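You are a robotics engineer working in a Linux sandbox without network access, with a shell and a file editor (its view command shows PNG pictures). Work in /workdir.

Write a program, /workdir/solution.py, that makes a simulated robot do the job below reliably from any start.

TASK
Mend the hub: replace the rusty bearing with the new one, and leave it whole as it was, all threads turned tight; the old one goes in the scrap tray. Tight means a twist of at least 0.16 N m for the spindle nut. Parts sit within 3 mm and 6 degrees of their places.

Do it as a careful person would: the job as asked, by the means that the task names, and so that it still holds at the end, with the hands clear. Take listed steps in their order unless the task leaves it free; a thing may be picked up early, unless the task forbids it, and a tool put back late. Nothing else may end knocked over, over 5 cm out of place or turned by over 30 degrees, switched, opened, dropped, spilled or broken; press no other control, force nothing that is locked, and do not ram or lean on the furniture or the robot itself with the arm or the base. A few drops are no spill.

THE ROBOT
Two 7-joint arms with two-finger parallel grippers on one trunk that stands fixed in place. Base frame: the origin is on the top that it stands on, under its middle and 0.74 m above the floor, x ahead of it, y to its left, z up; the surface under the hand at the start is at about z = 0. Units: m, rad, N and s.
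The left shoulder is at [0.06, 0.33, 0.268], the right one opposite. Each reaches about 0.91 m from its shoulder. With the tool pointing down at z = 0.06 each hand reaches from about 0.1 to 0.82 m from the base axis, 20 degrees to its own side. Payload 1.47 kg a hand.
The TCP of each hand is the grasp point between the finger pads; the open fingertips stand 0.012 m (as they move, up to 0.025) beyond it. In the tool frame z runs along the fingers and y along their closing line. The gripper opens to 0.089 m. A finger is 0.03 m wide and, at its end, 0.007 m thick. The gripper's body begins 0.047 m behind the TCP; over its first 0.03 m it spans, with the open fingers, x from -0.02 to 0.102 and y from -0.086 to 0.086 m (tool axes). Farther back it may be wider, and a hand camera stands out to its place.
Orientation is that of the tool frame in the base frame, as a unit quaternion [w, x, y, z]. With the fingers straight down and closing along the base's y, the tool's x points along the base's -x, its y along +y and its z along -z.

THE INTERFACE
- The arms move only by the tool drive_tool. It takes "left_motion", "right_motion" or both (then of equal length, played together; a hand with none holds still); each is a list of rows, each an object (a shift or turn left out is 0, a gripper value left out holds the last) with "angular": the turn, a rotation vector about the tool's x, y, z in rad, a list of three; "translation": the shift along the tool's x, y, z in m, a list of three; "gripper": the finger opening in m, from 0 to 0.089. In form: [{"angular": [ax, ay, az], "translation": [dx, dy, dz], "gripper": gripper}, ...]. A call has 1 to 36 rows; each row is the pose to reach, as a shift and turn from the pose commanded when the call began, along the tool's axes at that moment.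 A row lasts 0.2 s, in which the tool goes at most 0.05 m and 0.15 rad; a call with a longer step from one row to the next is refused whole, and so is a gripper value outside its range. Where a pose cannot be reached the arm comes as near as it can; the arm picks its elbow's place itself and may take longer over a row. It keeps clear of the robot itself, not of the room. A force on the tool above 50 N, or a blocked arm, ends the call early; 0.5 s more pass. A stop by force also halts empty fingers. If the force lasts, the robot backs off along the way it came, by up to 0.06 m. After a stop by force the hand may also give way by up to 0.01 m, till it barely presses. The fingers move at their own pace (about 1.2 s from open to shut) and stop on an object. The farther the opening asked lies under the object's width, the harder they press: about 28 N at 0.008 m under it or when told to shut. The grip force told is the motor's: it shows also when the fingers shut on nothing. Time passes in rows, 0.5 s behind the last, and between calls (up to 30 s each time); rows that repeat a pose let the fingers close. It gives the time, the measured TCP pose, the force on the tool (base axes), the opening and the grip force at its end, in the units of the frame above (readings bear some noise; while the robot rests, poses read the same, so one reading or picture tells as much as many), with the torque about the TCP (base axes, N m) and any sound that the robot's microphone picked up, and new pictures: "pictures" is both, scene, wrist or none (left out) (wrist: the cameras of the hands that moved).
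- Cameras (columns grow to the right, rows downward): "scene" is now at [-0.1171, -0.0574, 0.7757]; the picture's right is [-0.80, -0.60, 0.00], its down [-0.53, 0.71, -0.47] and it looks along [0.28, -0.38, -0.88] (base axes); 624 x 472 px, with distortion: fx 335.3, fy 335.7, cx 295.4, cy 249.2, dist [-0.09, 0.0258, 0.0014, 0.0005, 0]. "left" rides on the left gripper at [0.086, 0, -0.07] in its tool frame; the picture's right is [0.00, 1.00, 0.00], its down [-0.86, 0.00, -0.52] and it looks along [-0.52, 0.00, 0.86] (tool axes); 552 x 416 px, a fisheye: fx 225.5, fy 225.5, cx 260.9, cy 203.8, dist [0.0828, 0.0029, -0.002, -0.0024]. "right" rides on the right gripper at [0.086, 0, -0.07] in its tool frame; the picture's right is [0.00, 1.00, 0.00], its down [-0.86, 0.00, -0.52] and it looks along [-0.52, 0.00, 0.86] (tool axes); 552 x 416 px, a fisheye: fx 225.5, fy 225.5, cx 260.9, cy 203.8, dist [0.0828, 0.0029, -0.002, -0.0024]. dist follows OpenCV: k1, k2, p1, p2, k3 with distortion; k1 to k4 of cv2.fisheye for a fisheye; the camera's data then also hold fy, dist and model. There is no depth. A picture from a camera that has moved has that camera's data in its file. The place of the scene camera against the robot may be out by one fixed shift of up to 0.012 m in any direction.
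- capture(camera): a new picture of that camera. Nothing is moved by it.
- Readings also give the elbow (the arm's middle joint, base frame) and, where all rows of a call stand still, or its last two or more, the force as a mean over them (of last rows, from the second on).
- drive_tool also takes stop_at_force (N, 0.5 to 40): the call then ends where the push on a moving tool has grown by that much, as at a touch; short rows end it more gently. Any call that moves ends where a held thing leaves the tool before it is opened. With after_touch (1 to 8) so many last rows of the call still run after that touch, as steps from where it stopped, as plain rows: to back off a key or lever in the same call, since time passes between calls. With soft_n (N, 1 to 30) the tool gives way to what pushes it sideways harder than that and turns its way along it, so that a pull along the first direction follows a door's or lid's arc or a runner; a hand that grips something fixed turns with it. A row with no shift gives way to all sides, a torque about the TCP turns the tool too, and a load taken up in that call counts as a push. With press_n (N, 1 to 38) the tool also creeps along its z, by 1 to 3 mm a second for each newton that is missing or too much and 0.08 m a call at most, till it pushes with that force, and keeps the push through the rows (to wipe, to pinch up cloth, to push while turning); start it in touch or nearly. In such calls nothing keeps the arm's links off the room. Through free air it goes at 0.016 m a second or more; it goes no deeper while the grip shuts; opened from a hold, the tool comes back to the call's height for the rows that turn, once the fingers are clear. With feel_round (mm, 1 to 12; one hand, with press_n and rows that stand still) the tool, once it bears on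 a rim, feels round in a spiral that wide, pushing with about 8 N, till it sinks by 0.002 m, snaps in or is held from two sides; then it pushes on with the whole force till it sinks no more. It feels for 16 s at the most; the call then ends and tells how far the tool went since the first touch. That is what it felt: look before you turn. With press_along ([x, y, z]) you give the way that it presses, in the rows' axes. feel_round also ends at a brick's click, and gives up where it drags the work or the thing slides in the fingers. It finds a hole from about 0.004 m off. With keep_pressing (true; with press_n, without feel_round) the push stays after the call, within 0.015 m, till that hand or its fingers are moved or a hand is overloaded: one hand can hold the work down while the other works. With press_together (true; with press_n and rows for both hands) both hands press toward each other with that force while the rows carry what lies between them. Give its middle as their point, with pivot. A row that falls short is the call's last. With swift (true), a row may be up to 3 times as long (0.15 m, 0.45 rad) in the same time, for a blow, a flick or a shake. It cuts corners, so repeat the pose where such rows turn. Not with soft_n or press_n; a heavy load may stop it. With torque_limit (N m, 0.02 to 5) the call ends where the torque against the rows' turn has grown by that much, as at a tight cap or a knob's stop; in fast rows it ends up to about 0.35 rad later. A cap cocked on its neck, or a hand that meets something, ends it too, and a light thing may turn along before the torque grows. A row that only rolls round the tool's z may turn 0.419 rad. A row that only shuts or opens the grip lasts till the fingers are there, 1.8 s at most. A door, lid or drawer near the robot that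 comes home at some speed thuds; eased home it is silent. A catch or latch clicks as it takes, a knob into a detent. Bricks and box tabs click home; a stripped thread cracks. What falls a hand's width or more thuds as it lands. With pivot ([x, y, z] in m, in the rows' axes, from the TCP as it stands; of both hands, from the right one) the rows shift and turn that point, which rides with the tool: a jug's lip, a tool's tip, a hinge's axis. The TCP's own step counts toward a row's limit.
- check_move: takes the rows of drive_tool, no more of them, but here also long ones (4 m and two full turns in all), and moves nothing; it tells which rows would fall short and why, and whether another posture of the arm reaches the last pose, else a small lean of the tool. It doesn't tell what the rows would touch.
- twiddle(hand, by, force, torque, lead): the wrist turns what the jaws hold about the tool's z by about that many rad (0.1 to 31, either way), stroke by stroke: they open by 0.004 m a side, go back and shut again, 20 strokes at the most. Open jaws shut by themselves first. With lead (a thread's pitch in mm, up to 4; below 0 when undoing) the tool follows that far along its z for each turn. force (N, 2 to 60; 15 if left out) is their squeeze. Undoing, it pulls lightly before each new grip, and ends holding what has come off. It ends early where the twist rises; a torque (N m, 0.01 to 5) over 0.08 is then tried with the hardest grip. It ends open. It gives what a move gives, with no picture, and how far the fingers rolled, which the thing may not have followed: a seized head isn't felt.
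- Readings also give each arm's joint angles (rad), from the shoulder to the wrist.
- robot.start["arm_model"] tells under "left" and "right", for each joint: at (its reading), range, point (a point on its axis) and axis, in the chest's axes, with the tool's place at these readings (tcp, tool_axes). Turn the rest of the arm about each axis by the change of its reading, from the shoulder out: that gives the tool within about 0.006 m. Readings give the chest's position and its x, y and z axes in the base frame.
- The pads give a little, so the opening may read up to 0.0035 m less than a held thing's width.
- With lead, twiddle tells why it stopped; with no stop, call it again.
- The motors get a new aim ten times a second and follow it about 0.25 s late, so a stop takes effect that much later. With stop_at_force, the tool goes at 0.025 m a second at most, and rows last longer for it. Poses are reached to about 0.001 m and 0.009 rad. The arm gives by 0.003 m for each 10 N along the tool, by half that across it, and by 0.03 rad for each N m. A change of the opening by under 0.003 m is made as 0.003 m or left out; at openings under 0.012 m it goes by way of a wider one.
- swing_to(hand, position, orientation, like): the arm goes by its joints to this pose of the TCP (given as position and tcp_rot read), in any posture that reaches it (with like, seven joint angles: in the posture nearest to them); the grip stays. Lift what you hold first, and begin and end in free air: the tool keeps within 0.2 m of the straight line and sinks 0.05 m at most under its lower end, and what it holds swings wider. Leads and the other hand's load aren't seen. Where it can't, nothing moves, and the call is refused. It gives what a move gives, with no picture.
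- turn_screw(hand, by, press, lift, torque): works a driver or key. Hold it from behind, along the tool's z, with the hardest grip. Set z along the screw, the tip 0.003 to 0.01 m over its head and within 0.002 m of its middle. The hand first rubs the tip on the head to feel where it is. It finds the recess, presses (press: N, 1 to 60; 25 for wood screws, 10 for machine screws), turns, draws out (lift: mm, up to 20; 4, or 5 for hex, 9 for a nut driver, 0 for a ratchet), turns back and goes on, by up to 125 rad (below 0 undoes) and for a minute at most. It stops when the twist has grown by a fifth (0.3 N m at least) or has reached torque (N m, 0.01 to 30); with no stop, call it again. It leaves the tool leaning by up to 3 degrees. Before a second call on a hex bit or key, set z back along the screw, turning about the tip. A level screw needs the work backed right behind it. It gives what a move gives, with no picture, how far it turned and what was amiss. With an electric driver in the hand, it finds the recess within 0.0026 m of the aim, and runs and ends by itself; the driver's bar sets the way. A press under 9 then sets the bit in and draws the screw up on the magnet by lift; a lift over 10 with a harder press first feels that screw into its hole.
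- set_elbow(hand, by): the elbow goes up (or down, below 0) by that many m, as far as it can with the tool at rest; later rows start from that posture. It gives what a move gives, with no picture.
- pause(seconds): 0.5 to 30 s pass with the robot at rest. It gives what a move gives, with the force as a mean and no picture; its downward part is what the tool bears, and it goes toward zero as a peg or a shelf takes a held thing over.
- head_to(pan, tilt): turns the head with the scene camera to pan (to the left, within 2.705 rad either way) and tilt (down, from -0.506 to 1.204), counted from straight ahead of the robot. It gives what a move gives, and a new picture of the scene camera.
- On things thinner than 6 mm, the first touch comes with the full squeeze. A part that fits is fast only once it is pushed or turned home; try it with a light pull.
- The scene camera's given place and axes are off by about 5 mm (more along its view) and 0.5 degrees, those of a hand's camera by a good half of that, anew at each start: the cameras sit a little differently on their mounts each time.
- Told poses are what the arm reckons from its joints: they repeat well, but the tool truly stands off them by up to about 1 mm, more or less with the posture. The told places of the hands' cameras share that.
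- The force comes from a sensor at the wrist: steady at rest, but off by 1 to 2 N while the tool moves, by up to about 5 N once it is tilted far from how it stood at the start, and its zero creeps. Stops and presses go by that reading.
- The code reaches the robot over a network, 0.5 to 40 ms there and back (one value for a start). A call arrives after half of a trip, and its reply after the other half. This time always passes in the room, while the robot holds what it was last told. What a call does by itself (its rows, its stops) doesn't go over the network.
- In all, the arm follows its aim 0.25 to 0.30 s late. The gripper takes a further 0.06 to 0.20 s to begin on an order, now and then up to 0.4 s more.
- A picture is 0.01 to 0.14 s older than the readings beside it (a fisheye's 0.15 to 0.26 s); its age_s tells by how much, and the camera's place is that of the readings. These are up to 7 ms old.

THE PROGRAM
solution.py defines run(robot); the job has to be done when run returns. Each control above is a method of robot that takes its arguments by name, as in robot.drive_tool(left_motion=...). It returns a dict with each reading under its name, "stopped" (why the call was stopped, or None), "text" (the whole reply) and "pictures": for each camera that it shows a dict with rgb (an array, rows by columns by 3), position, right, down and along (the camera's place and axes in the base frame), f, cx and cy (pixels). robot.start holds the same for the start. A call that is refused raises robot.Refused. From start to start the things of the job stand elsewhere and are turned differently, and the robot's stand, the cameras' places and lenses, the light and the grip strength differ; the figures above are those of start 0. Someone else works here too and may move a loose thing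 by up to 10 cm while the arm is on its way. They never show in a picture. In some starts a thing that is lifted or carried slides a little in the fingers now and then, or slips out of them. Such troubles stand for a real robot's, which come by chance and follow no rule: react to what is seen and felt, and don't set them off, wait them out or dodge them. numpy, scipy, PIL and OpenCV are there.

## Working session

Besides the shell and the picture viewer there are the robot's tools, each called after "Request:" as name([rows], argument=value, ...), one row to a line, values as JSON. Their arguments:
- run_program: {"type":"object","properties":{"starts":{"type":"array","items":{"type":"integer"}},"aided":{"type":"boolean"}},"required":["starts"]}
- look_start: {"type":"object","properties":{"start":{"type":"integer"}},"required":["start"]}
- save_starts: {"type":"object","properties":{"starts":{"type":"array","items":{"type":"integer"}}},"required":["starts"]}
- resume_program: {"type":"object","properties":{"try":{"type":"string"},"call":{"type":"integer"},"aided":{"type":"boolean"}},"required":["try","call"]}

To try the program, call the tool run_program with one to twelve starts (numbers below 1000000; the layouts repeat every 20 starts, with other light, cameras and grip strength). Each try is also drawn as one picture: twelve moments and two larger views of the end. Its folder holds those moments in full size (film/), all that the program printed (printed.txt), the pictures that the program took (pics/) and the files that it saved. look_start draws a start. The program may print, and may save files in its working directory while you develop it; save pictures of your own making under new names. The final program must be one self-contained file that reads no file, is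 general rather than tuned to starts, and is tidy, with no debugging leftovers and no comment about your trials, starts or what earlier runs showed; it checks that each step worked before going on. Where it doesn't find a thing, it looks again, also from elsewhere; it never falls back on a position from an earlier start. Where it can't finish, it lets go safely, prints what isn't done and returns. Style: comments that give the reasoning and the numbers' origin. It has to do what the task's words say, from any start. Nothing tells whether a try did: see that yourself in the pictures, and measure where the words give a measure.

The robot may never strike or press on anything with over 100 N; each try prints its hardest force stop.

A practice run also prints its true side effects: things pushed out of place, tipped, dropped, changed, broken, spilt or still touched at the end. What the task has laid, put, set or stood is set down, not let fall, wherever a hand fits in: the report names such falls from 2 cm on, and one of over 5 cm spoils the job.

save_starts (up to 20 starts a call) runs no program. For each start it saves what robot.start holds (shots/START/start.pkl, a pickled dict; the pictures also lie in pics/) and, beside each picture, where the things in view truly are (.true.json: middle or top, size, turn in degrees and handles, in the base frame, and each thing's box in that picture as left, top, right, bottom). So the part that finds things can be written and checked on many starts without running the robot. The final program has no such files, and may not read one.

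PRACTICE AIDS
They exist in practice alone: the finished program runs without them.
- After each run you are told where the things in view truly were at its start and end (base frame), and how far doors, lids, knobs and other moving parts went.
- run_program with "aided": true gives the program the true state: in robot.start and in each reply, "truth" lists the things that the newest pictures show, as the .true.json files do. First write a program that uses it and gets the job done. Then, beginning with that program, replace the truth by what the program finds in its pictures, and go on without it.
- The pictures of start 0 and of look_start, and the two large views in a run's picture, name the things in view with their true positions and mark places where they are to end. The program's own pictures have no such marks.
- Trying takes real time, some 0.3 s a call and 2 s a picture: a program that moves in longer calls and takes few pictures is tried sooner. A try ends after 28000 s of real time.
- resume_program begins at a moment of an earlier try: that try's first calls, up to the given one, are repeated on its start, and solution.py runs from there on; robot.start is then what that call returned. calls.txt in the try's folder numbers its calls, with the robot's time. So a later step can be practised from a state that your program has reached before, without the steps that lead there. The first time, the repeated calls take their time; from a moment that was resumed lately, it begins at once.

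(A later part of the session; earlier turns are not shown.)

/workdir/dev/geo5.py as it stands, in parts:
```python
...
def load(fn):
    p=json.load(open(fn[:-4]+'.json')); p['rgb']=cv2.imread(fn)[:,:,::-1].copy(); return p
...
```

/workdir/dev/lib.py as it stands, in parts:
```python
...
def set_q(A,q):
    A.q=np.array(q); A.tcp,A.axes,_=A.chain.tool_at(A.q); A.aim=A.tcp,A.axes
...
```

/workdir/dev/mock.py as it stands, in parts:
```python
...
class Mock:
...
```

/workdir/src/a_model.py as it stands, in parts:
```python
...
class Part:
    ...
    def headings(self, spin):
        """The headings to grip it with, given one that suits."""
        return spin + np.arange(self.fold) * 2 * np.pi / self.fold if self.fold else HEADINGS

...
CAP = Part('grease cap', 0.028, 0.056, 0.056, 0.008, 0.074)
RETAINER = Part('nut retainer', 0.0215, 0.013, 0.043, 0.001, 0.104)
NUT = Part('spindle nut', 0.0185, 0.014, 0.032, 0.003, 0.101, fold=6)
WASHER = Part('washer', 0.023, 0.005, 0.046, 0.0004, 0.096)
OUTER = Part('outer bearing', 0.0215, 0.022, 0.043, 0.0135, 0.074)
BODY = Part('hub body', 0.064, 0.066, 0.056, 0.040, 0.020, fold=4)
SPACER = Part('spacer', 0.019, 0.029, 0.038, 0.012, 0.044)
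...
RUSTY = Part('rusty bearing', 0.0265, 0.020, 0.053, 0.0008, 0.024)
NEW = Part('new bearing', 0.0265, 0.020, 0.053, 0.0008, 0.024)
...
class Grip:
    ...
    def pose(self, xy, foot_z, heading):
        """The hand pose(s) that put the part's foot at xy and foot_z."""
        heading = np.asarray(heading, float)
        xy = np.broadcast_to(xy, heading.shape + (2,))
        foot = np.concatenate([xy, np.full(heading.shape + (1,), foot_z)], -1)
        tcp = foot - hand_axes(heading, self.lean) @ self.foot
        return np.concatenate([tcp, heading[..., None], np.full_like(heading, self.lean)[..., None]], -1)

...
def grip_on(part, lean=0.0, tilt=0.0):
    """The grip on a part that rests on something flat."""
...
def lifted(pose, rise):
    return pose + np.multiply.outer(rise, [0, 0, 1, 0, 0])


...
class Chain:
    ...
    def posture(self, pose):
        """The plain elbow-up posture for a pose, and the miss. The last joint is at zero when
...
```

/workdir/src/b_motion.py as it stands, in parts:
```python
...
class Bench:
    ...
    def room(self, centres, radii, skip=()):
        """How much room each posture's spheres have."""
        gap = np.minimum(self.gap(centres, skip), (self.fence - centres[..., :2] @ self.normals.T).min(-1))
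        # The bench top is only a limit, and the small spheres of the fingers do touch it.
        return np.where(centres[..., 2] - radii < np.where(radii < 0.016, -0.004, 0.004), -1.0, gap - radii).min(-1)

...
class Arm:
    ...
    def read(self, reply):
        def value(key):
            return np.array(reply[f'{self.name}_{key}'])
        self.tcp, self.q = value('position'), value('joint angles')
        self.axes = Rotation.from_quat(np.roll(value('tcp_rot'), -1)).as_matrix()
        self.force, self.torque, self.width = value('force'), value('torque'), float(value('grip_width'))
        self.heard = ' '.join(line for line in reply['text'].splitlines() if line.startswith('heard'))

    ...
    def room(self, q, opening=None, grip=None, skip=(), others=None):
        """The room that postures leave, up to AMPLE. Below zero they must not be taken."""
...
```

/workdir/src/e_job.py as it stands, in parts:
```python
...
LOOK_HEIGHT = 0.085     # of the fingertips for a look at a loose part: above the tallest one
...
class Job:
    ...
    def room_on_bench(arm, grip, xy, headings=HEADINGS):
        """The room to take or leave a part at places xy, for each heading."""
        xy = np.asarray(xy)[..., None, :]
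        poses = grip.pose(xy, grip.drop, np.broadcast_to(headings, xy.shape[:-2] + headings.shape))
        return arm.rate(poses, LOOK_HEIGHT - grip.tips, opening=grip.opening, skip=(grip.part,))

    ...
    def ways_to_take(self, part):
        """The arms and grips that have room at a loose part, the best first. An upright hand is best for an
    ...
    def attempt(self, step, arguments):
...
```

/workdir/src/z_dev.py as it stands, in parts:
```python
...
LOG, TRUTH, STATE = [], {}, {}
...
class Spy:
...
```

View /workdir/runs/049_start214/film.png

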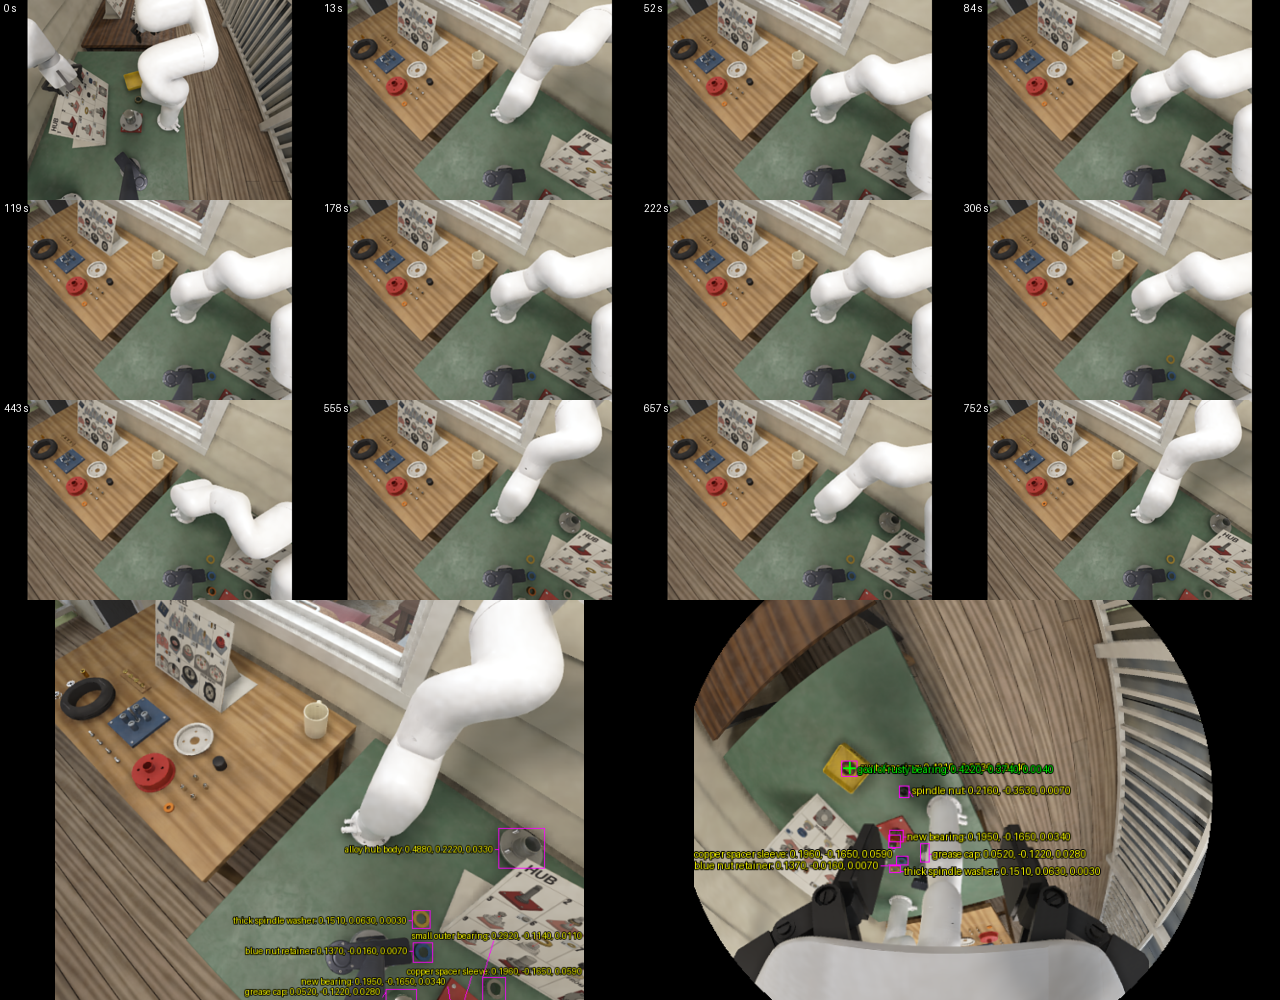

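```bash
cd /workdir && sed -n 365,425p runs/049_start214/calls.txt | awk '{printf "%s:%s:%s ",$1,$2,substr($4,1,5)}'; echo; echo; sed -n 520,623p runs/049_start212/calls.txt | awk '{printf "%s:%s:%s ",$1,$2,substr($4,1,5)}'; cat > dev/cams.py <<'EOF'
import glob,json,sys,numpy as np,cv2
np.set_printoptions(suppress=True,precision=3)
ims=[]; n=int(sys.argv[2])
for f in sorted(glob.glob(f'/workdir/runs/{sys.argv[1]}/pics/*.png'))[-n:]:
    c=json.load(open(f[:-4]+'.json'))
    r,d,a=(np.array(c[k]) for k in ('right','down','along')); z=-0.52*d+0.86*a; x=-0.86*d-0.52*a
    tcp=np.array(c['position'])-0.086*x+0.07*z
    print(f[-13:],tcp,'heading %.2f lean %.2f'%(np.arctan2(x[1],x[0]),np.arcsin(-x[2])))
    im=cv2.imread(f); cv2.putText(im,f[-13:],(5,20),0,0.6,(0,255,255),1); ims.append(cv2.resize(im,(460,347)))
ims=ims[-6:]
cv2.imwrite('/tmp/cams.png',np.vstack([np.hstack(ims[i:i+3]) for i in (0,3)]))
EOF
echo; python3 dev/cams.py 049_start212 8; python3 dev/cams.py 049_start214 10
```

```text
365:638.4:drive 366:639.4:pause 367:639.4:captu 368:640.4:pause 369:640.4:captu 370:644.4:drive 371:645.4:pause 372:645.4:captu 373:646.4:drive 374:649.8:drive 375:651.0:drive 376:652.3:drive 377:653.5:drive 378:656.7:drive 379:657.7:pause 380:657.8:captu 381:658.8:drive 382:662.4:drive 383:664.5:drive 384:665.6:drive 385:667.8:drive 386:669.1:drive 387:670.2:drive 388:671.3:drive 389:672.2:drive 390:673.2:drive 391:674.3:drive 392:676.4:drive 393:677.6:drive 394:679.8:drive 395:683.8:drive 396:684.9:drive 397:686.7:drive 398:687.7:pause 399:687.7:captu 400:694.3:drive 401:695.3:pause 402:695.3:captu 403:696.6:drive 404:699.0:drive 405:700.2:drive 406:701.5:drive 407:702.7:drive 408:704.8:swing 409:706.2:drive 410:706.9:drive 411:708.4:drive 412:709.4:pause 413:709.4:captu 414:740.2:drive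 415:741.2:drive 416:742.2:drive 417:743.2:drive 418:744.2:drive 419:745.2:drive 420:746.2:drive 421:746.9:drive 422:748.1:swing 423:749.5:swing 424:750.8:swing 425:752.0:swing 

520:904.2:drive 521:905.6:drive 522:911.3:drive 523:912.5:drive 524:916.2:drive 525:917.6:drive 526:923.4:drive 527:924.5:drive 528:928.3:drive 529:929.7:drive 530:936.2:drive 531:937.4:drive 532:941.2:drive 533:942.6:drive 534:948.4:drive 535:950.0:drive 536:953.7:drive 537:955.1:drive 538:960.8:drive 539:962.0:drive 540:965.8:drive 541:967.1:drive 542:972.9:drive 543:974.1:drive 544:977.8:drive 545:979.2:drive 546:980.2:drive 547:981.4:drive 548:982.6:drive 549:983.7:drive 550:984.9:drive 551:986.0:drive 552:987.2:drive 553:988.4:drive 554:989.5:drive 555:990.7:drive 556:991.9:drive 557:993.0:drive 558:994.0:pause 559:994.0:captu 560:997.4:drive 561:998.4:pause 562:998.4:captu 563:999.5:drive 564:1003.2:drive 565:1005.9:drive 566:1006.8:drive 567:1008.2:drive 568:1009.4:drive 569:1013.0:drive 570:1014.0:pause 571:1014.1:captu 572:1015.1:drive 573:1017.7:drive 574:1018.8:drive 575:1020.0:drive 576:1020.7:drive 577:1022.1:drive 578:1023.1:drive 579:1025.1:drive 580:1026.1:drive 581:1027.0:drive 582:1028.0:drive 583:1029.0:drive 584:1029.9:drive 585:1030.9:drive 586:1031.8:drive 587:1032.8:drive 588:1033.8:drive 589:1035.2:drive 590:1036.3:drive 591:1039.2:drive 592:1040.3:pause 593:1040.3:captu 594:1041.3:drive 595:1044.9:drive 596:1046.1:drive 597:1047.4:drive 598:1048.6:drive 599:1050.1:swing 600:1051.4:swing 601:1052.3:swing 602:1053.1:drive 603:1054.1:pause 604:1054.1:captu 605:1055.2:drive 606:1061.3:drive 607:1062.4:drive 608:1063.8:drive 609:1064.6:drive 610:1066.3:drive 611:1067.3:drive 612:1069.5:drive 613:1070.5:drive 614:1071.4:drive 615:1072.4:drive 616:1073.4:drive 617:1074.3:drive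 618:1075.3:drive 619:1076.2:drive 620:1077.0:drive 621:1077.8:drive 622:1080.0:swing 623:1082.1:swing 
/527_left.png [ 0.266 -0.236  0.161] heading -1.31 lean -0.00
/530_left.png [ 0.156 -0.009  0.111] heading -0.26 lean 0.00
/538_left.png [ 0.265 -0.234  0.161] heading -1.31 lean -0.00
/613_left.png [ 0.266 -0.236  0.169] heading -0.54 lean -0.00
/616_left.png [ 0.236 -0.09   0.11 ] heading -0.52 lean 0.00
/626_left.png [ 0.265 -0.237  0.158] heading -1.30 lean -0.01
/648_left.png [ 0.221 -0.361  0.106] heading -1.31 lean 0.00
/659_left.png [ 0.265 -0.235  0.168] heading -1.31 lean -0.00
/390_left.png [ 0.197 -0.167  0.161] heading -1.04 lean 0.68
/403_left.png [ 0.197 -0.167  0.149] heading -1.06 lean 0.69
/411_left.png [ 0.197 -0.166  0.172] heading -1.05 lean 0.69
/414_left.png [ 0.194 -0.163  0.171] heading -0.26 lean 0.00
/416_left.png [ 0.194 -0.163  0.171] heading -0.26 lean 0.00
/419_left.png [ 0.117 -0.08   0.11 ] heading -1.83 lean -0.01
/428_left.png [ 0.194 -0.164  0.17 ] heading -1.31 lean -0.00
/447_left.png [ 0.196 -0.163  0.158] heading -1.31 lean 0.00
/451_left.png [0.423 0.243 0.11 ] heading -0.79 lean 0.00
/462_left.png [0.464 0.211 0.168] heading -0.52 lean 0.01
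```

```bash
cd /workdir && cat > dev/s214.py <<'EOF'
exec(open('/workdir/dev/mock.py').read().split("if __name__")[0])
np.set_printoptions(suppress=True,linewidth=200,precision=3)
STATE['mock']=True; m=Mock(14); job=Job(Spy(m)); job.attempt(job.prepare,()); b=job.bench; L,R=job.arms
print('leaflet',b.leaflet,m.b.leaflet,'fence',b.fence,b.normals)
loose={BODY:(0.488,0.222),OUTER:(0.292,-0.114),WASHER:(0.151,0.063),NUT:(0.216,-0.353),RETAINER:(0.137,-0.016),CAP:(0.052,-0.122),RUSTY:(0.421,-0.373)}
for B in b,m.b:
    B.fitted=[NEW,SPACER]; B.loose={p:np.array(v) for p,v in loose.items()}
for p,v in loose.items(): m.foot[p]=np.r_[v,0]
m.foot[NEW]=np.r_[b.hub,NEW.seat]; m.yaw[BODY]=b.spin[BODY]=np.radians(-40); b.spin[NUT]=0
q=L.chain.posture(np.array([0.464,0.211,0.168,-0.52,0]))[0]; set_q(L,q); set_q(m.A['left'],q)
for b.daring in 0,0.3,0.6,0.85:
    g=grip_on(BODY); print('daring',b.daring,'here',L.room(L.q),'take',job.room_on_bench(L,g,b.loose[BODY],b.headings(g))*1000,[(a.name,g.lean) for a,g in job.ways_to_take(BODY)])
    rise=LOOK_HEIGHT-g.tips; poses=lifted(g.pose(b.loose[BODY],0,b.headings(g)),rise); q=L.chain.posture(poses)[0]
    print('  goal room with open jaws, part counted',L.room(q)*1000,'narrow',L.room(q,g.opening)*1000,'skip',L.room(q,skip=(BODY,))*1000)
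try: job.attempt(job.refit,(BODY,)); print('OK')
except Trouble as t: print('FAIL',t)
EOF
time python3 dev/s214.py
```

```text
leaflet [ 0.366 -0.099  0.908] [ 0.361 -0.098  0.925] fence [0.573 0.57  0.494 1.108] [[ 0.714  0.7  ]
 [-0.7    0.714]
 [-0.714 -0.7  ]
 [ 0.7   -0.714]]
daring 0 here 0.009290712774811766 take [ -8.382 -38.25   -8.382  14.736] [('left', 0.0), ('left', 0.35)]
  goal room with open jaws, part counted [-17.837 -38.25  -17.837  14.736] narrow [ -8.382 -38.25   -8.382  14.147] skip [-17.837 -38.25  -17.837  14.736]
daring 0.3 here 0.009290712774811766 take [ -8.382 -38.25   -8.382  14.736] [('left', 0.0), ('left', 0.35)]
  goal room with open jaws, part counted [-17.837 -38.25  -17.837  14.736] narrow [ -8.382 -38.25   -8.382  14.736] skip [-17.837 -38.25  -17.837  14.736]
daring 0.6 here 0.009290712774811766 take [ -8.382 -38.25   -8.382  14.736] [('left', 0.0), ('left', 0.35)]
  goal room with open jaws, part counted [-17.837 -38.25  -17.837  14.736] narrow [ -8.382 -38.25   -8.382  14.736] skip [-17.837 -38.25  -17.837  14.736]
daring 0.85 here 0.009290712774811766 take [ -8.382 -38.25   -8.382  14.736] [('left', 0.0), ('left', 0.35)]
  goal room with open jaws, part counted [-17.837 -38.25  -17.837  14.736] narrow [ -8.382 -38.25   -8.382  14.736] skip [-17.837 -38.25  -17.837  14.736]
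OK
real	0m7.295s
user	0m7.700s
sys	0m0.359s
```

Request:
save_starts(starts=[214])

```text
shots/214: start.pkl, pics/000_scene.true.json, pics/000_right.true.json, pics/000_left.true.json
```

View /tmp/cams.png

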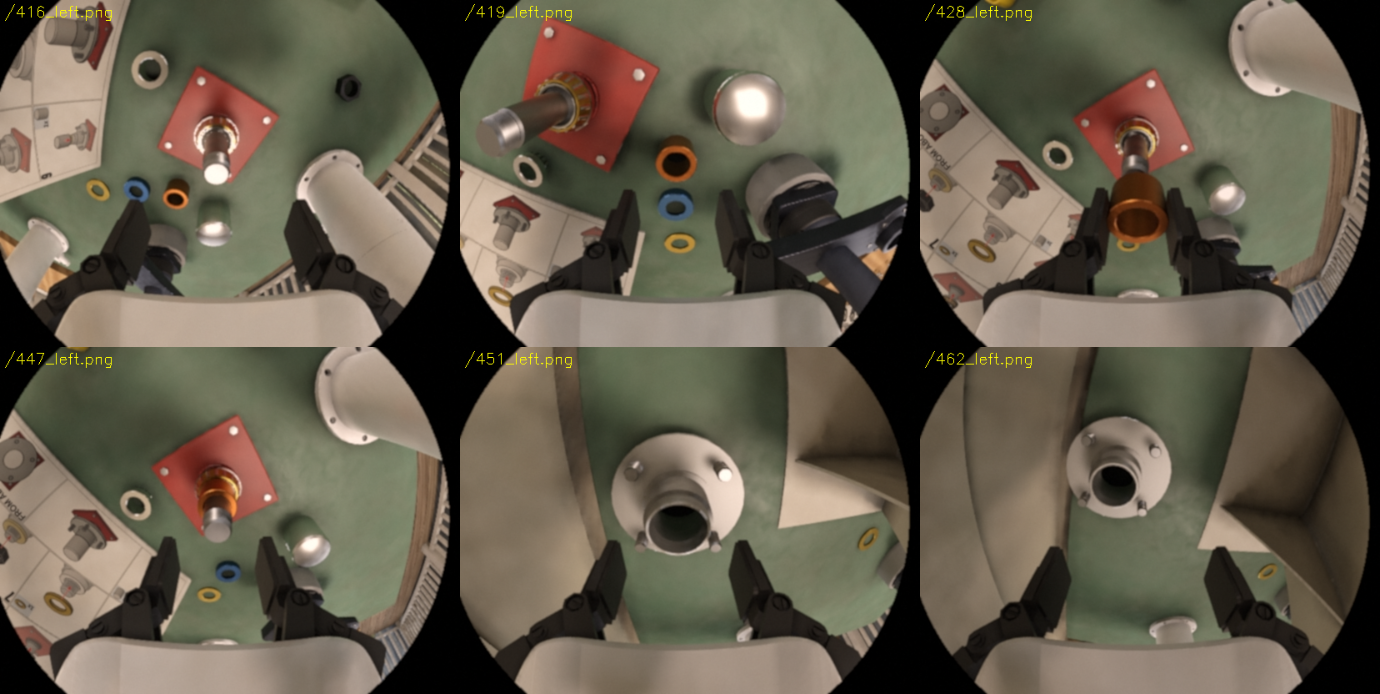

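```bash
cd /workdir && md5sum solution.py dev/final_v2.py && wc -l src/*.py solution.py && ls
```

```text
3884c47703721ab9fb779398989bd544  solution.py
3884c47703721ab9fb779398989bd544  dev/final_v2.py
   366 src/a_model.py
   437 src/b_motion.py
   207 src/c_vision.py
   187 src/c_vision_shapes.py
   236 src/d_eyes.py
   695 src/e_job.py
   258 src/z_dev.py
  2128 solution.py
  4514 total
__pycache__
build.sh
dev
pics
runs
shots
solution.py
src
start0
tab.py
```

```bash
cd /workdir && cat src/b_motion.py
```

```text
# ---------------------------------------------------------------------------------------------
# What is known of the bench
# ---------------------------------------------------------------------------------------------

# Gaps that the arms keep: about twice the error of what is known of each obstacle.
GAP_PART, GAP_LEAFLET, GAP_TRUNK = 0.004, 0.014, 0.010
GAP_ARM = 0.024     # the controller keeps two links 0.024 to 0.033 m apart, as these spheres measure it
GAP_COLUMN = 0.139  # and it keeps a wrist's axis 0.135 m from the other arm's upright part
GAP_JOINT = 0.2     # nearer to a joint's limit the arm swings its elbow about
STRETCHED = 0.35    # the elbow's angle when the arm is at its longest
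AMPLE = 0.02        # more room than this beyond those gaps makes a move no better


def beyond(first, second):
    """Distance from a solid, given the signed distances from two square sets of its faces."""
    return np.hypot(np.maximum(first, 0), np.maximum(second, 0)) + np.minimum(np.maximum(first, second), 0)


def sphere_gap(centres, radii, others):
    """The least gap between each posture's spheres and some fixed spheres."""
    square = (centres ** 2).sum(-1)[..., None] - 2 * centres @ others[:, :3].T + (others[:, :3] ** 2).sum(-1)
    return ((np.sqrt(np.maximum(square, 0)) - others[:, 3]).min(-1) - radii).min(-1)


def square_gap(points, xy, turn):
    """How far points lie from a square's middle, measured square to its sides."""
    return np.abs(turned(points[..., :2] - xy, -turn)).max(-1)


class Bench:
    def __init__(self):
        self.normals = self.edges = None    # the bench top is where normals @ xy < edges
        self.fence = None                   # how far the arms may go along each normal
        self.hub = self.plate = None        # xy of the spindle, and the turn of its plate
        self.tray = self.leaflet = None     # x, y and turn; the leaflet's is of its front edge
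        self.fitted = [RUSTY, *reversed(STACK)]
        self.loose = {}                     # part: xy
        self.tipped = {}                    # part: its tilt as last seen, if it has fallen
        self.spin = {}                      # part: a heading that suits the jaws
        self.daring = 0.0                   # the share of the gaps that is given up, where nothing else helps

    def place(self, part, xy):
        """Note that a part is loose at xy, or with None that it is the top one on the spindle."""
        self.fitted = [other for other in self.fitted if other is not part] + [part] * (xy is None)
        self.loose[part] = xy
        if xy is None:
            del self.loose[part]
            self.tipped.pop(part, None)

    def headings(self, grip):
        """The headings that a grip on a loose part can have. One that lies on its side is gripped across its axis."""
        part = grip.part
        if 0 < abs(grip.tilt) < 3:
            return self.spin[part] + np.pi * np.array([0, 1] if part in REVERSIBLE else [grip.tilt < 0])
        return part.headings(self.spin.get(part))

    def inside(self, xy):
        return (self.edges - xy @ self.normals.T).min(-1)

    def bounds(self):
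        """The lowest and highest xy of the bench top, with a margin."""
        middles = self.normals * self.edges[:, None]
        corners = middles + np.roll(middles, 1, 0)
        return corners.min(0) - 0.05, corners.max(0) + 0.05

    def floor(self, xy):
        """The height of what a loose part would lie on."""
        return (TRAY_FLOOR * (square_gap(xy, self.tray[:2], self.tray[2]) < TRAY_HALF)
                + PLATE_FACE * (square_gap(xy, self.hub, self.plate) < PLATE_HALF))

    def leaflet_gap(self, points):
        back, along = np.moveaxis(turned(points[..., :2] - self.leaflet[:2], -self.leaflet[2]), -1, 0)
        z, prop = points[..., 2], LEAFLET_DEPTH - LEAFLET_LEAN
        sheet = (z * LEAFLET_LEAN - back * LEAFLET_TOP) / np.hypot(LEAFLET_LEAN, LEAFLET_TOP)
        rear = (z * prop + (back - LEAFLET_DEPTH) * LEAFLET_TOP) / np.hypot(prop, LEAFLET_TOP)
        return beyond(np.abs(along) - LEAFLET_HALF, np.maximum(np.maximum(sheet, rear), z - LEAFLET_TOP))

    def gap(self, points, skip=()):
        """How far points are from the things on the bench, less the gaps to be kept."""
        xy, z, margin = points[..., :2], points[..., 2], GAP_PART * (1 - self.daring)
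        gap = self.leaflet_gap(points) - GAP_LEAFLET * (1 - self.daring)
        posts = [(at, np.hypot(p.radius, p.height / 2), max(p.height, 2 * p.radius)) if p in self.tipped
                 else (at, p.radius, p.height + TRAY_FLOOR) for p, at in self.loose.items() if p not in skip]
        if self.hub is not None and 'hub' not in skip:
            posts += [(self.hub, 0.016, SPINDLE_TOP), (self.hub, NEW.radius, NEW.seat)]
            posts += [(self.hub, p.radius, p.seat + p.height) for p in self.fitted]
            # To take a part that has fallen on the plate, the fingers must go down to it.
            if not any(self.floor(self.loose[p]) > TRAY_FLOOR for p in skip if p in self.loose):
                gap = np.minimum(gap, beyond(square_gap(xy, self.hub, self.plate) - PLATE_HALF, z - PLATE_TOP) - margin)
        for at, radius, top in posts:
            gap = np.minimum(gap, beyond(norm(xy - at) - radius, z - top) - margin)
        if self.tray is not None:
            wall = np.abs(square_gap(xy, self.tray[:2], self.tray[2]) - (TRAY_HALF - 0.0035)) - 0.0035
            gap = np.minimum(gap, beyond(wall, z - TRAY_TOP) - margin)
        return gap

    def room(self, centres, radii, skip=()):
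        """How much room each posture's spheres have."""
        gap = np.minimum(self.gap(centres, skip), (self.fence - centres[..., :2] @ self.normals.T).min(-1))
        # The bench top is only a limit, and the small spheres of the fingers do touch it.
        return np.where(centres[..., 2] - radii < np.where(radii < 0.016, -0.004, 0.004), -1.0, gap - radii).min(-1)

    def floor_gap(self, xy, skip=()):
        """How far places on the bench top are from its edges and from all that stands on it."""
        points = np.concatenate([xy, np.zeros(xy.shape[:-1] + (1,))], -1)
        gaps = [self.gap(points, skip), self.inside(xy) - 0.01, norm(xy[..., None, :] - FEET).min(-1) - FOOT_RADIUS]
        if self.tray is not None:
            gaps.append(square_gap(xy, self.tray[:2], self.tray[2]) - TRAY_HALF)
        return np.minimum.reduce(gaps)


# ---------------------------------------------------------------------------------------------
# Moving an arm
# ---------------------------------------------------------------------------------------------

ROW_SHIFT, ROW_TURN, CALL_ROWS = 0.04, 0.14, 36     # a little under drive_tool's limits
LEG = 9     # steps in which a route's rise and descent are checked: 3 cm at most


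class Arm:
    def __init__(self, robot, name, bench):
        self.robot, self.name, self.bench = robot, name, bench
        self.chain = Chain(robot.start['arm_model'][name], np.array(robot.start['chest position']))
        self.other = None       # the other arm
        self.grip = None        # what the hand holds
        self.rests = None       # postures in which it is out of the other's way, best first
        self.shyness = GAP_ARM  # grows when the controller turns out to want more
        self.balked = False     # whether the controller has cut a move short since the last travel
        self.read(robot.start)
        self.aim = self.tcp, self.axes      # the commanded pose, which rows count from

    # ----- readings -----

    def read(self, reply):
        def value(key):
            return np.array(reply[f'{self.name}_{key}'])
        self.tcp, self.q = value('position'), value('joint angles')
        self.axes = Rotation.from_quat(np.roll(value('tcp_rot'), -1)).as_matrix()
        self.force, self.torque, self.width = value('force'), value('torque'), float(value('grip_width'))
        self.heard = ' '.join(line for line in reply['text'].splitlines() if line.startswith('heard'))

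    @property
    def pose(self):
        return pose_of(self.tcp, self.axes)

    def body(self, q=None):
        """The whole arm as [x, y, z, radius] spheres."""
        centres, radii = self.chain.spheres(self.q if q is None else q, hand_spheres(self.width))
        return np.c_[centres, radii]

    # ----- planning -----

    def room(self, q, opening=None, grip=None, skip=(), others=None):
        """The room that postures leave, up to AMPLE. Below zero they must not be taken."""
        others = self.other.body() if others is None else others
        hand = hand_spheres(self.width if opening is None else opening)
        centres, radii = self.chain.spheres(q, hand if grip is None else np.r_[hand, grip.spheres()])
        link = np.r_[self.chain.link_of, np.full(len(radii) - len(self.chain.link_of), 7)]
        moving, inner, outer = link >= 2, link <= 2, link >= 5
        room = self.bench.room(centres[..., moving, :], radii[moving], skip)
        trunk, other = (sphere_gap(centres[..., moving, :], radii[moving], fixed) for fixed in (TRUNK, others))
        own = norm(centres[..., outer, None, :] - centres[..., None, inner, :]) - radii[outer, None] - radii[inner]
        joints = np.minimum(np.minimum(q - self.chain.low, self.chain.high - q).min(-1), q[..., 3] - STRETCHED)
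        column = norm(centres[..., link == 6, :2][..., -3:, :] - self.other.chain.base).min(-1) - GAP_COLUMN + GAP_ARM
        # Daring costs little here: the controller itself keeps the robot's links apart, by falling short.
        arms, share = np.minimum.reduce([other, column, own.min((-1, -2))]), 1 - self.bench.daring * 0.8
        # The factors rank the kinds of room: 2 cm to a thing is as good as 3 cm to an arm or 0.3 rad to a limit.
        rooms = [room, trunk - GAP_TRUNK * share, (arms - self.shyness + GAP_TRUNK * (1 - share)) * 0.6,
                 (joints - GAP_JOINT * share) * 0.06]
        return np.minimum(np.minimum.reduce(rooms), AMPLE)

    def rate(self, poses, rise, **how):
        """The room for the hand at each pose and straight above it up to rise, with the other arm at rest."""
        q, miss = self.chain.posture(lifted(poses[..., None, :], np.linspace(0, rise, 2 + int(rise / 0.035))))
        room = self.room(q, others=self.other.body(self.other.rests[0]), **how)
        return np.where(miss < 0.0005, room, -1.0).min(-1)

    def best(self, poses, rise, near=None, **how):
        """The three roomiest of some poses; of equal ones those nearest to a heading, or to the present one."""
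        room = self.rate(poses, rise, **how)
        order = np.argsort(0.001 * np.abs(wrap(poses[:, 3] - (self.pose[3] if near is None else near))) - room)[:3]
        if room[order[0]] < 0:
            raise Cramped(f'the {self.name} hand has no room at {poses[0, :2].round(3)}')
        return poses[order[room[order] >= max(0, room[order[0]] - 0.006)]]

    def routes(self, goals, height):
        """Ways to each goal: up to a height, across (straight or in a bow) and down."""
        start, goals = self.pose, goals.copy()
        # Turn the way that keeps the last joint from its limit.
        swept = wrap(bearing_of(goals[:, :2] - self.chain.base) - bearing_of(start[:2] - self.chain.base))
        rolled = self.chain.side * (self.q[6] - self.chain.posture(goals)[0][:, 6])
        goals[:, 3] += 2 * np.pi * np.round((start[3] + swept + rolled - goals[:, 3]) / (2 * np.pi))
        far = np.abs(goals - start).max(0)
        along = np.linspace(0, 1, 3 + int(max(np.hypot(*far[:2]) / 0.018, far[3:].max() / 0.12)))[:, None]
        routes, index = [], []
        for bow in (0, 0.2, -0.2, 0.45, -0.45) if np.hypot(*far[:2]) > 0.08 else (0,):
            for i, goal in enumerate(goals):
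                across = start + along * (goal - start)
                across[:, :2] += bow * np.sin(np.pi * along) * turned(goal[:2] - start[:2], np.pi / 2)
                across[:, 2] = max(height, goal[2])
                routes.append(np.r_[np.linspace(start, across[0], LEG, endpoint=False), across,
                                    np.linspace(across[-1], goal, LEG + 1)[1:]])
                index.append(i)
        return np.array(routes), np.array(index)

    def follow(self, routes):
        """The postures that the arm will take along routes from where it is, and whether it can follow."""
        q, postures, follows = np.tile(self.q, (len(routes), 1)), [], True
        for step in routes.swapaxes(0, 1):
            before, (q, miss) = q, self.chain.solve(q, step, 3)
            follows &= (miss < 0.001) & (np.abs(q - before).max(-1) < 0.6)
            postures.append(q)
        return np.stack(postures, 1), follows

    def plan(self, goals, depth, opening, skip):
        """The lowest roomy route to one of the goals that ends near the plain posture and lets the hand
        sink by depth. Gives the route and the goal's index, or None."""
        wide = self.width if self.grip or opening is None else max(self.width, opening)
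        cramped = min(0.0, float(self.room(self.q, wide, self.grip)))
        sinking = np.linspace(0, depth, 2 + int(depth / 0.03))[:, None] * [0, 0, -1, 0, 0]
        plain, low = self.chain.posture(goals)[0], goals[:, 2].min()
        best, best_score = None, -0.001
        for height in [low] + [z for z in (0.10, 0.14, 0.19, 0.25, 0.33) if z > low + 0.015]:
            routes, index = self.routes(goals, height)
            steps = routes.shape[1]
            q, follows = self.follow(np.concatenate([routes, routes[:, -1:] + sinking], 1))
            follows &= np.abs(q[:, steps] - plain[index]).max(-1) < 0.5
            room = np.c_[self.room(q[:, :steps], wide, self.grip), self.room(q[:, steps:], opening, self.grip, skip)]
            # The hand has to get out of wherever it is.
            room[:, :LEG] = np.where(np.abs(routes[:, :LEG, 2] - self.tcp[2]) < 0.02, AMPLE, room[:, :LEG] - cramped)
            score = np.where(follows, room.min(1), -1) - 1e-4 * np.arange(len(routes))
            i = score.argmax()
            if score[i] > best_score + (0.003 if best else 0):
                best, best_score = (routes[i], index[i]), score[i]
            if best_score > 0.5 * AMPLE:
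                break
        return best

    def swing_plan(self, goals, preference=0.5):
        """The postures to swing through to one of some goal postures, the first ones preferred.
        This is the shortest clear path among postures above both ends and all around the base."""
        ends = [self.pose] + [pose_of(*self.chain.tool_at(q)[:2]) for q in goals[:3]]
        poses = [lifted(end, rise) for end in ends for rise in (0.0, 0.05, 0.11, 0.2)]
        poses += [[*(self.chain.base + reach * unit(toward)), z, toward + roll, 0] for toward in np.arange(-2.8, 3, 0.4)
                  for reach, z in ((0.3, 0.25), (0.48, 0.22), (0.22, 0.35), (0.4, 0.42)) for roll in (0, 1.6, -1.6)]
        between, miss = self.chain.posture(np.array(poses))
        nodes = np.r_[[self.q], goals, between[(miss < 0.0005) & (self.room(between, grip=self.grip) > 0)]]
        cramped = np.minimum(0, self.room(nodes, grip=self.grip))
        lengths = 0.5 + norm((nodes[:, None] - nodes) * [1, 1, 1, 0.7, 0.4, 0.4, 0.2])
        lengths[:, cramped < -0.003] = np.inf
        checked = np.zeros(lengths.shape, bool)
        for patience in np.linspace(1, 0, 1000) ** 2:    # the longer the search, the sooner any goal will do
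            cost, before = dijkstra(lengths, indices=0, return_predecessors=True)
            path = [1 + np.argmin(cost[1:1 + len(goals)] + patience * preference * np.arange(len(goals)))]
            if np.isinf(cost[path[0]]):
                break
            while path[0]:
                path.insert(0, before[path[0]])
            legs = [(a, b) for a, b in zip(path, path[1:]) if not checked[a, b]]
            if not legs:
                return nodes[path[1:]], path[-1] - 1
            for a, b in legs:
                share = np.linspace(0, 1, 4 + int(lengths[a, b] / 0.06))
                room = self.room(nodes[a] + share[:, None] * (nodes[b] - nodes[a]), grip=self.grip)
                checked[a, b] = checked[b, a] = True
                if (room < np.interp(share, [0, 0.3, 0.7, 1], [cramped[a], 0, 0, cramped[b]]) - 0.001).any():
                    lengths[a, b] = lengths[b, a] = np.inf
        raise Cramped(f'the {self.name} arm finds no clear way')

    # ----- driving -----

    def take_in(self, reply, aim):
        """Read the reply to a move toward an aim, and raise what went wrong. Gives why the move was stopped."""
        self.read(reply)
        stopped, short = reply['stopped'] or '', 'out of reach' in reply['text']
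        self.aim = (self.tcp, self.axes) if stopped or short else aim
        if self.grip and (self.width < self.grip.part.width - 0.007 or 'left the tool' in stopped):
            grip = self.grip
            self.release()
            raise Dropped(grip)
        if short:
            self.shyness += 0.003 * ('would meet' in reply['text'])
            self.balked = True
            raise Balked(f'the {self.name} arm fell short of its aim')
        if stopped and 'asked' not in stopped and 'left the tool' not in stopped:
            raise Trouble(f'the {self.name} arm was {stopped}')
        return stopped

    def drive(self, poses, **options):
        """Play one row for each (tcp, axes) or (tcp, axes, opening). True if a touch or a twist ended it."""
        for first in range(0, len(poses), CALL_ROWS):
            chunk, (origin, frame) = poses[first:first + CALL_ROWS], self.aim
            rows = [dict(translation=((pose[0] - origin) @ frame).tolist(), angular=rotvec(frame.T @ pose[1]).tolist(),
                         **({'gripper': float(pose[2])} if len(pose) > 2 else {})) for pose in chunk]
            stopped = self.take_in(self.robot.drive_tool(**{f'{self.name}_motion': rows}, **options), chunk[-1][:2])
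            # 'A held thing left the tool' is also said when bare fingertips come off what they pressed on.
            if 'asked' in stopped or (stopped and self.line_to(*chunk[-1][:2], **options)):
                return True
        return False

    def line_to(self, tcp, axes, step=ROW_SHIFT, turn=ROW_TURN, hold=0, **options):
        origin, frame = self.aim
        vector = rotvec(frame.T @ axes)
        count = max(1, int(np.ceil(max(norm(tcp - origin) / step, norm(vector) / turn))))
        poses = [(origin + (tcp - origin) * t, frame @ rotation(vector * t)) for t in np.arange(1, count + 1) / count]
        return self.drive(poses + poses[-1:] * hold, **options)

    def line(self, pose, **options):
        """Go straight to a pose."""
        return self.line_to(pose[:3], hand_axes(pose[3], pose[4]), **options)

    def jaws(self, opening):
        self.drive([(*self.aim, opening)])

    def close(self, grip):
        """Close the jaws with their full force, and check that they are on the part."""
        part = grip.part
        self.jaws(part.width - 0.012)
        # The pads' give takes up to 3.5 mm off the reading. A nut on its side is taken across its corners.
        missed = self.width < part.width - 0.0035
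        if missed or self.width > (2 * part.radius if part is NUT and grip.tilt else part.width) + 0.0015:
            self.jaws(grip.opening)
            if missed:
                raise Lost(part, 'is not between the jaws')
            raise Trouble(f'the jaws do not close on the {part.name}')
        self.grip = grip

    def release(self):
        opening, self.grip = self.grip.opening, None
        self.jaws(opening)

    def travel(self, goals, depth=0.0, opening=None, skip=()):
        """Go clear of everything to one of the goals, from which the hand must be able to sink by depth
        with that opening. Gives the goal that it went to."""
        # Where the controller balks at a straight move, it mostly still allows one by the joints.
        plan = None if self.balked else self.plan(goals, depth, opening, skip)
        self.balked = False
        if plan is None:
            postures, index = self.swing_plan(self.chain.posture(goals)[0])
            self.swing(postures)
            plan = goals[[index] * (2 * LEG + 1)], index
        route, index = plan
        # Equal rows along each leg, and one more at its end so that the corner is not cut.
        poses, pace = [], 0.7 if self.grip else 1.0
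        for leg in route[:LEG + 1], route[LEG:-LEG], route[-LEG - 1:]:
            steps = np.diff(leg, axis=0)
            time = np.r_[0, np.cumsum(np.maximum(norm(steps[:, :3]) / ROW_SHIFT, norm(steps[:, 3:]) / ROW_TURN))] / pace
            if time[-1] > 0.05:
                at = np.r_[np.linspace(0, time[-1], 1 + int(np.ceil(time[-1])))[1:], time[-1]]
                poses += list(np.stack([np.interp(at, time, column) for column in leg.T], -1))
        jaws = () if opening is None or self.grip else (opening,)
        self.drive([(p[:3], hand_axes(p[3], p[4]), *jaws) for p in poses or route[-1:]])
        return goals[index]

    def swing(self, postures):
        """Go through postures by the joints. The controller picks its own way between two postures, so the
        pieces are short. It refuses one on which the tool would stray or a held part tip; then half of it does."""
        for goal in postures:
            start, done = self.q, 0.0
            piece = 1 / (1 + int(np.abs((goal - start) * [2, 2, 2, 2, 1.5, 1.5, 1]).max()))
            while done < 0.999:
                q = start + (goal - start) * min(1.0, done + piece)
                tcp, axes, _ = self.chain.tool_at(q)
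                quaternion = np.roll(Rotation.from_matrix(axes).as_quat(), 1)
                try:
                    reply = self.robot.swing_to(hand=self.name, position=tcp.tolist(), orientation=quaternion.tolist(),
                                                like=q.tolist())
                except self.robot.Refused as refusal:
                    if piece < 0.05:
                        raise Trouble(f'the {self.name} arm cannot swing: {refusal}')
                    piece /= 2
                else:
                    self.take_in(reply, (tcp, axes))
                    done += piece

    def choose_rests(self, busy):
        """Rank folded postures with the hand high up by how clear they keep of the other arm's way to
        the places 'busy'. The upper arm stands upright, so joints 1 and 3 can turn the bulge of the
        shoulder one way and the forearm another."""
        shoulder, forearm = (a.ravel() for a in np.meshgrid(np.arange(-2.7, 2.8, 0.3), np.arange(-2.7, 1.0, 0.3)))
        q = np.tile([0.0, 0, 0, 0.95, 0, np.pi - 0.95, 0], (len(shoulder), 1))
        q[:, 0], q[:, 2] = shoulder, forearm - shoulder
        q = q[self.room(q, others=self.other.body()[:4]) > 0.005]
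        if not len(q):
            raise Cramped(f'the {self.name} arm has no place to rest')
        centres, radii = self.chain.spheres(q, hand_spheres(self.width))
        way = np.linspace(self.other.chain.base, busy, 6).reshape(-1, 2)
        gap = norm(centres[:, :, None, :2] - way).min(-1) - radii
        cost = np.exp(-gap / 0.07)[:, 6:].sum(1) + 0.01 * np.abs(q - self.q)[:, [0, 2]].sum(1)
        self.rests = q[np.argsort(cost)[:12]]

    def rest(self):
        """Get out of the other arm's way."""
        if np.abs(self.rests[0] - self.q).max() > 0.1:
            postures, index = self.swing_plan(self.rests, preference=10.0)
            self.swing(postures)
            self.rests = np.roll(self.rests, -index, 0)
            self.rests[0] = self.q      # the controller may have put the elbow a little elsewhere

    # ----- working along the vertical -----

    def touch(self, pose, rise, step=0.002, force=2.5):
        """Go slowly to a pose lifted by rise. True if something was touched on the way."""
        return self.line(lifted(pose, rise), step=step, stop_at_force=force)

    def strain(self, pose, way, zero):
        """Push down (way 1) or pull up (way -1) along the vertical of a pose, by 4 N more at each step,
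        and yield the force after each. A loaded arm also sags sideways and tips, which would jam a close
        fit: that much is asked for the other way, and the hand gives way to what side force is left."""
        give, xy, z = self.chain.give(self.q), pose[:2], self.aim[0][2]
        while True:
            load = self.force - zero
            ahead = load[2] + 2.5 * way if abs(load[2]) > 1.5 else 0.0
            xy = np.clip(xy + 0.0001 * load[:2], pose[:2] - 0.003, pose[:2] + 0.003)
            z -= 4.0 * way * give[2]
            axes = rotation(-give[3:] * ahead) @ hand_axes(pose[3], pose[4])
            self.drive([(np.r_[xy - give[:2] * ahead, z], axes)] * 2)
            yield way * (self.force[2] - zero[2])

    def wring(self, pose, push, angle, spiral=0.0):
        """Turn the held part to and fro about its upright axis, under a light push. While it turns, friction
        acts along the turn, so a ring that would wedge under a straight push sinks. A spiral adds a circle
        of that radius, to find a hole."""
        axes = hand_axes(pose[3], pose[4])
        lever = axes @ self.grip.foot
        foot = np.r_[pose[:2], self.tcp[2] - push * self.chain.give(self.q)[2]] + lever
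        poses = []
        for phase in np.arange(1, 9) * np.pi / 4:
            turn = rotation(UP * angle * np.sin(phase))
            poses.append((foot + np.r_[unit(phase), 0] * spiral * (phase < 6) - turn @ lever, turn @ axes))
        self.drive(poses)

    def ease(self, pose):
        """Take the load off after strain(), staying where the hand has got to."""
        self.line(np.r_[self.tcp, pose[3:]], step=0.01)
```

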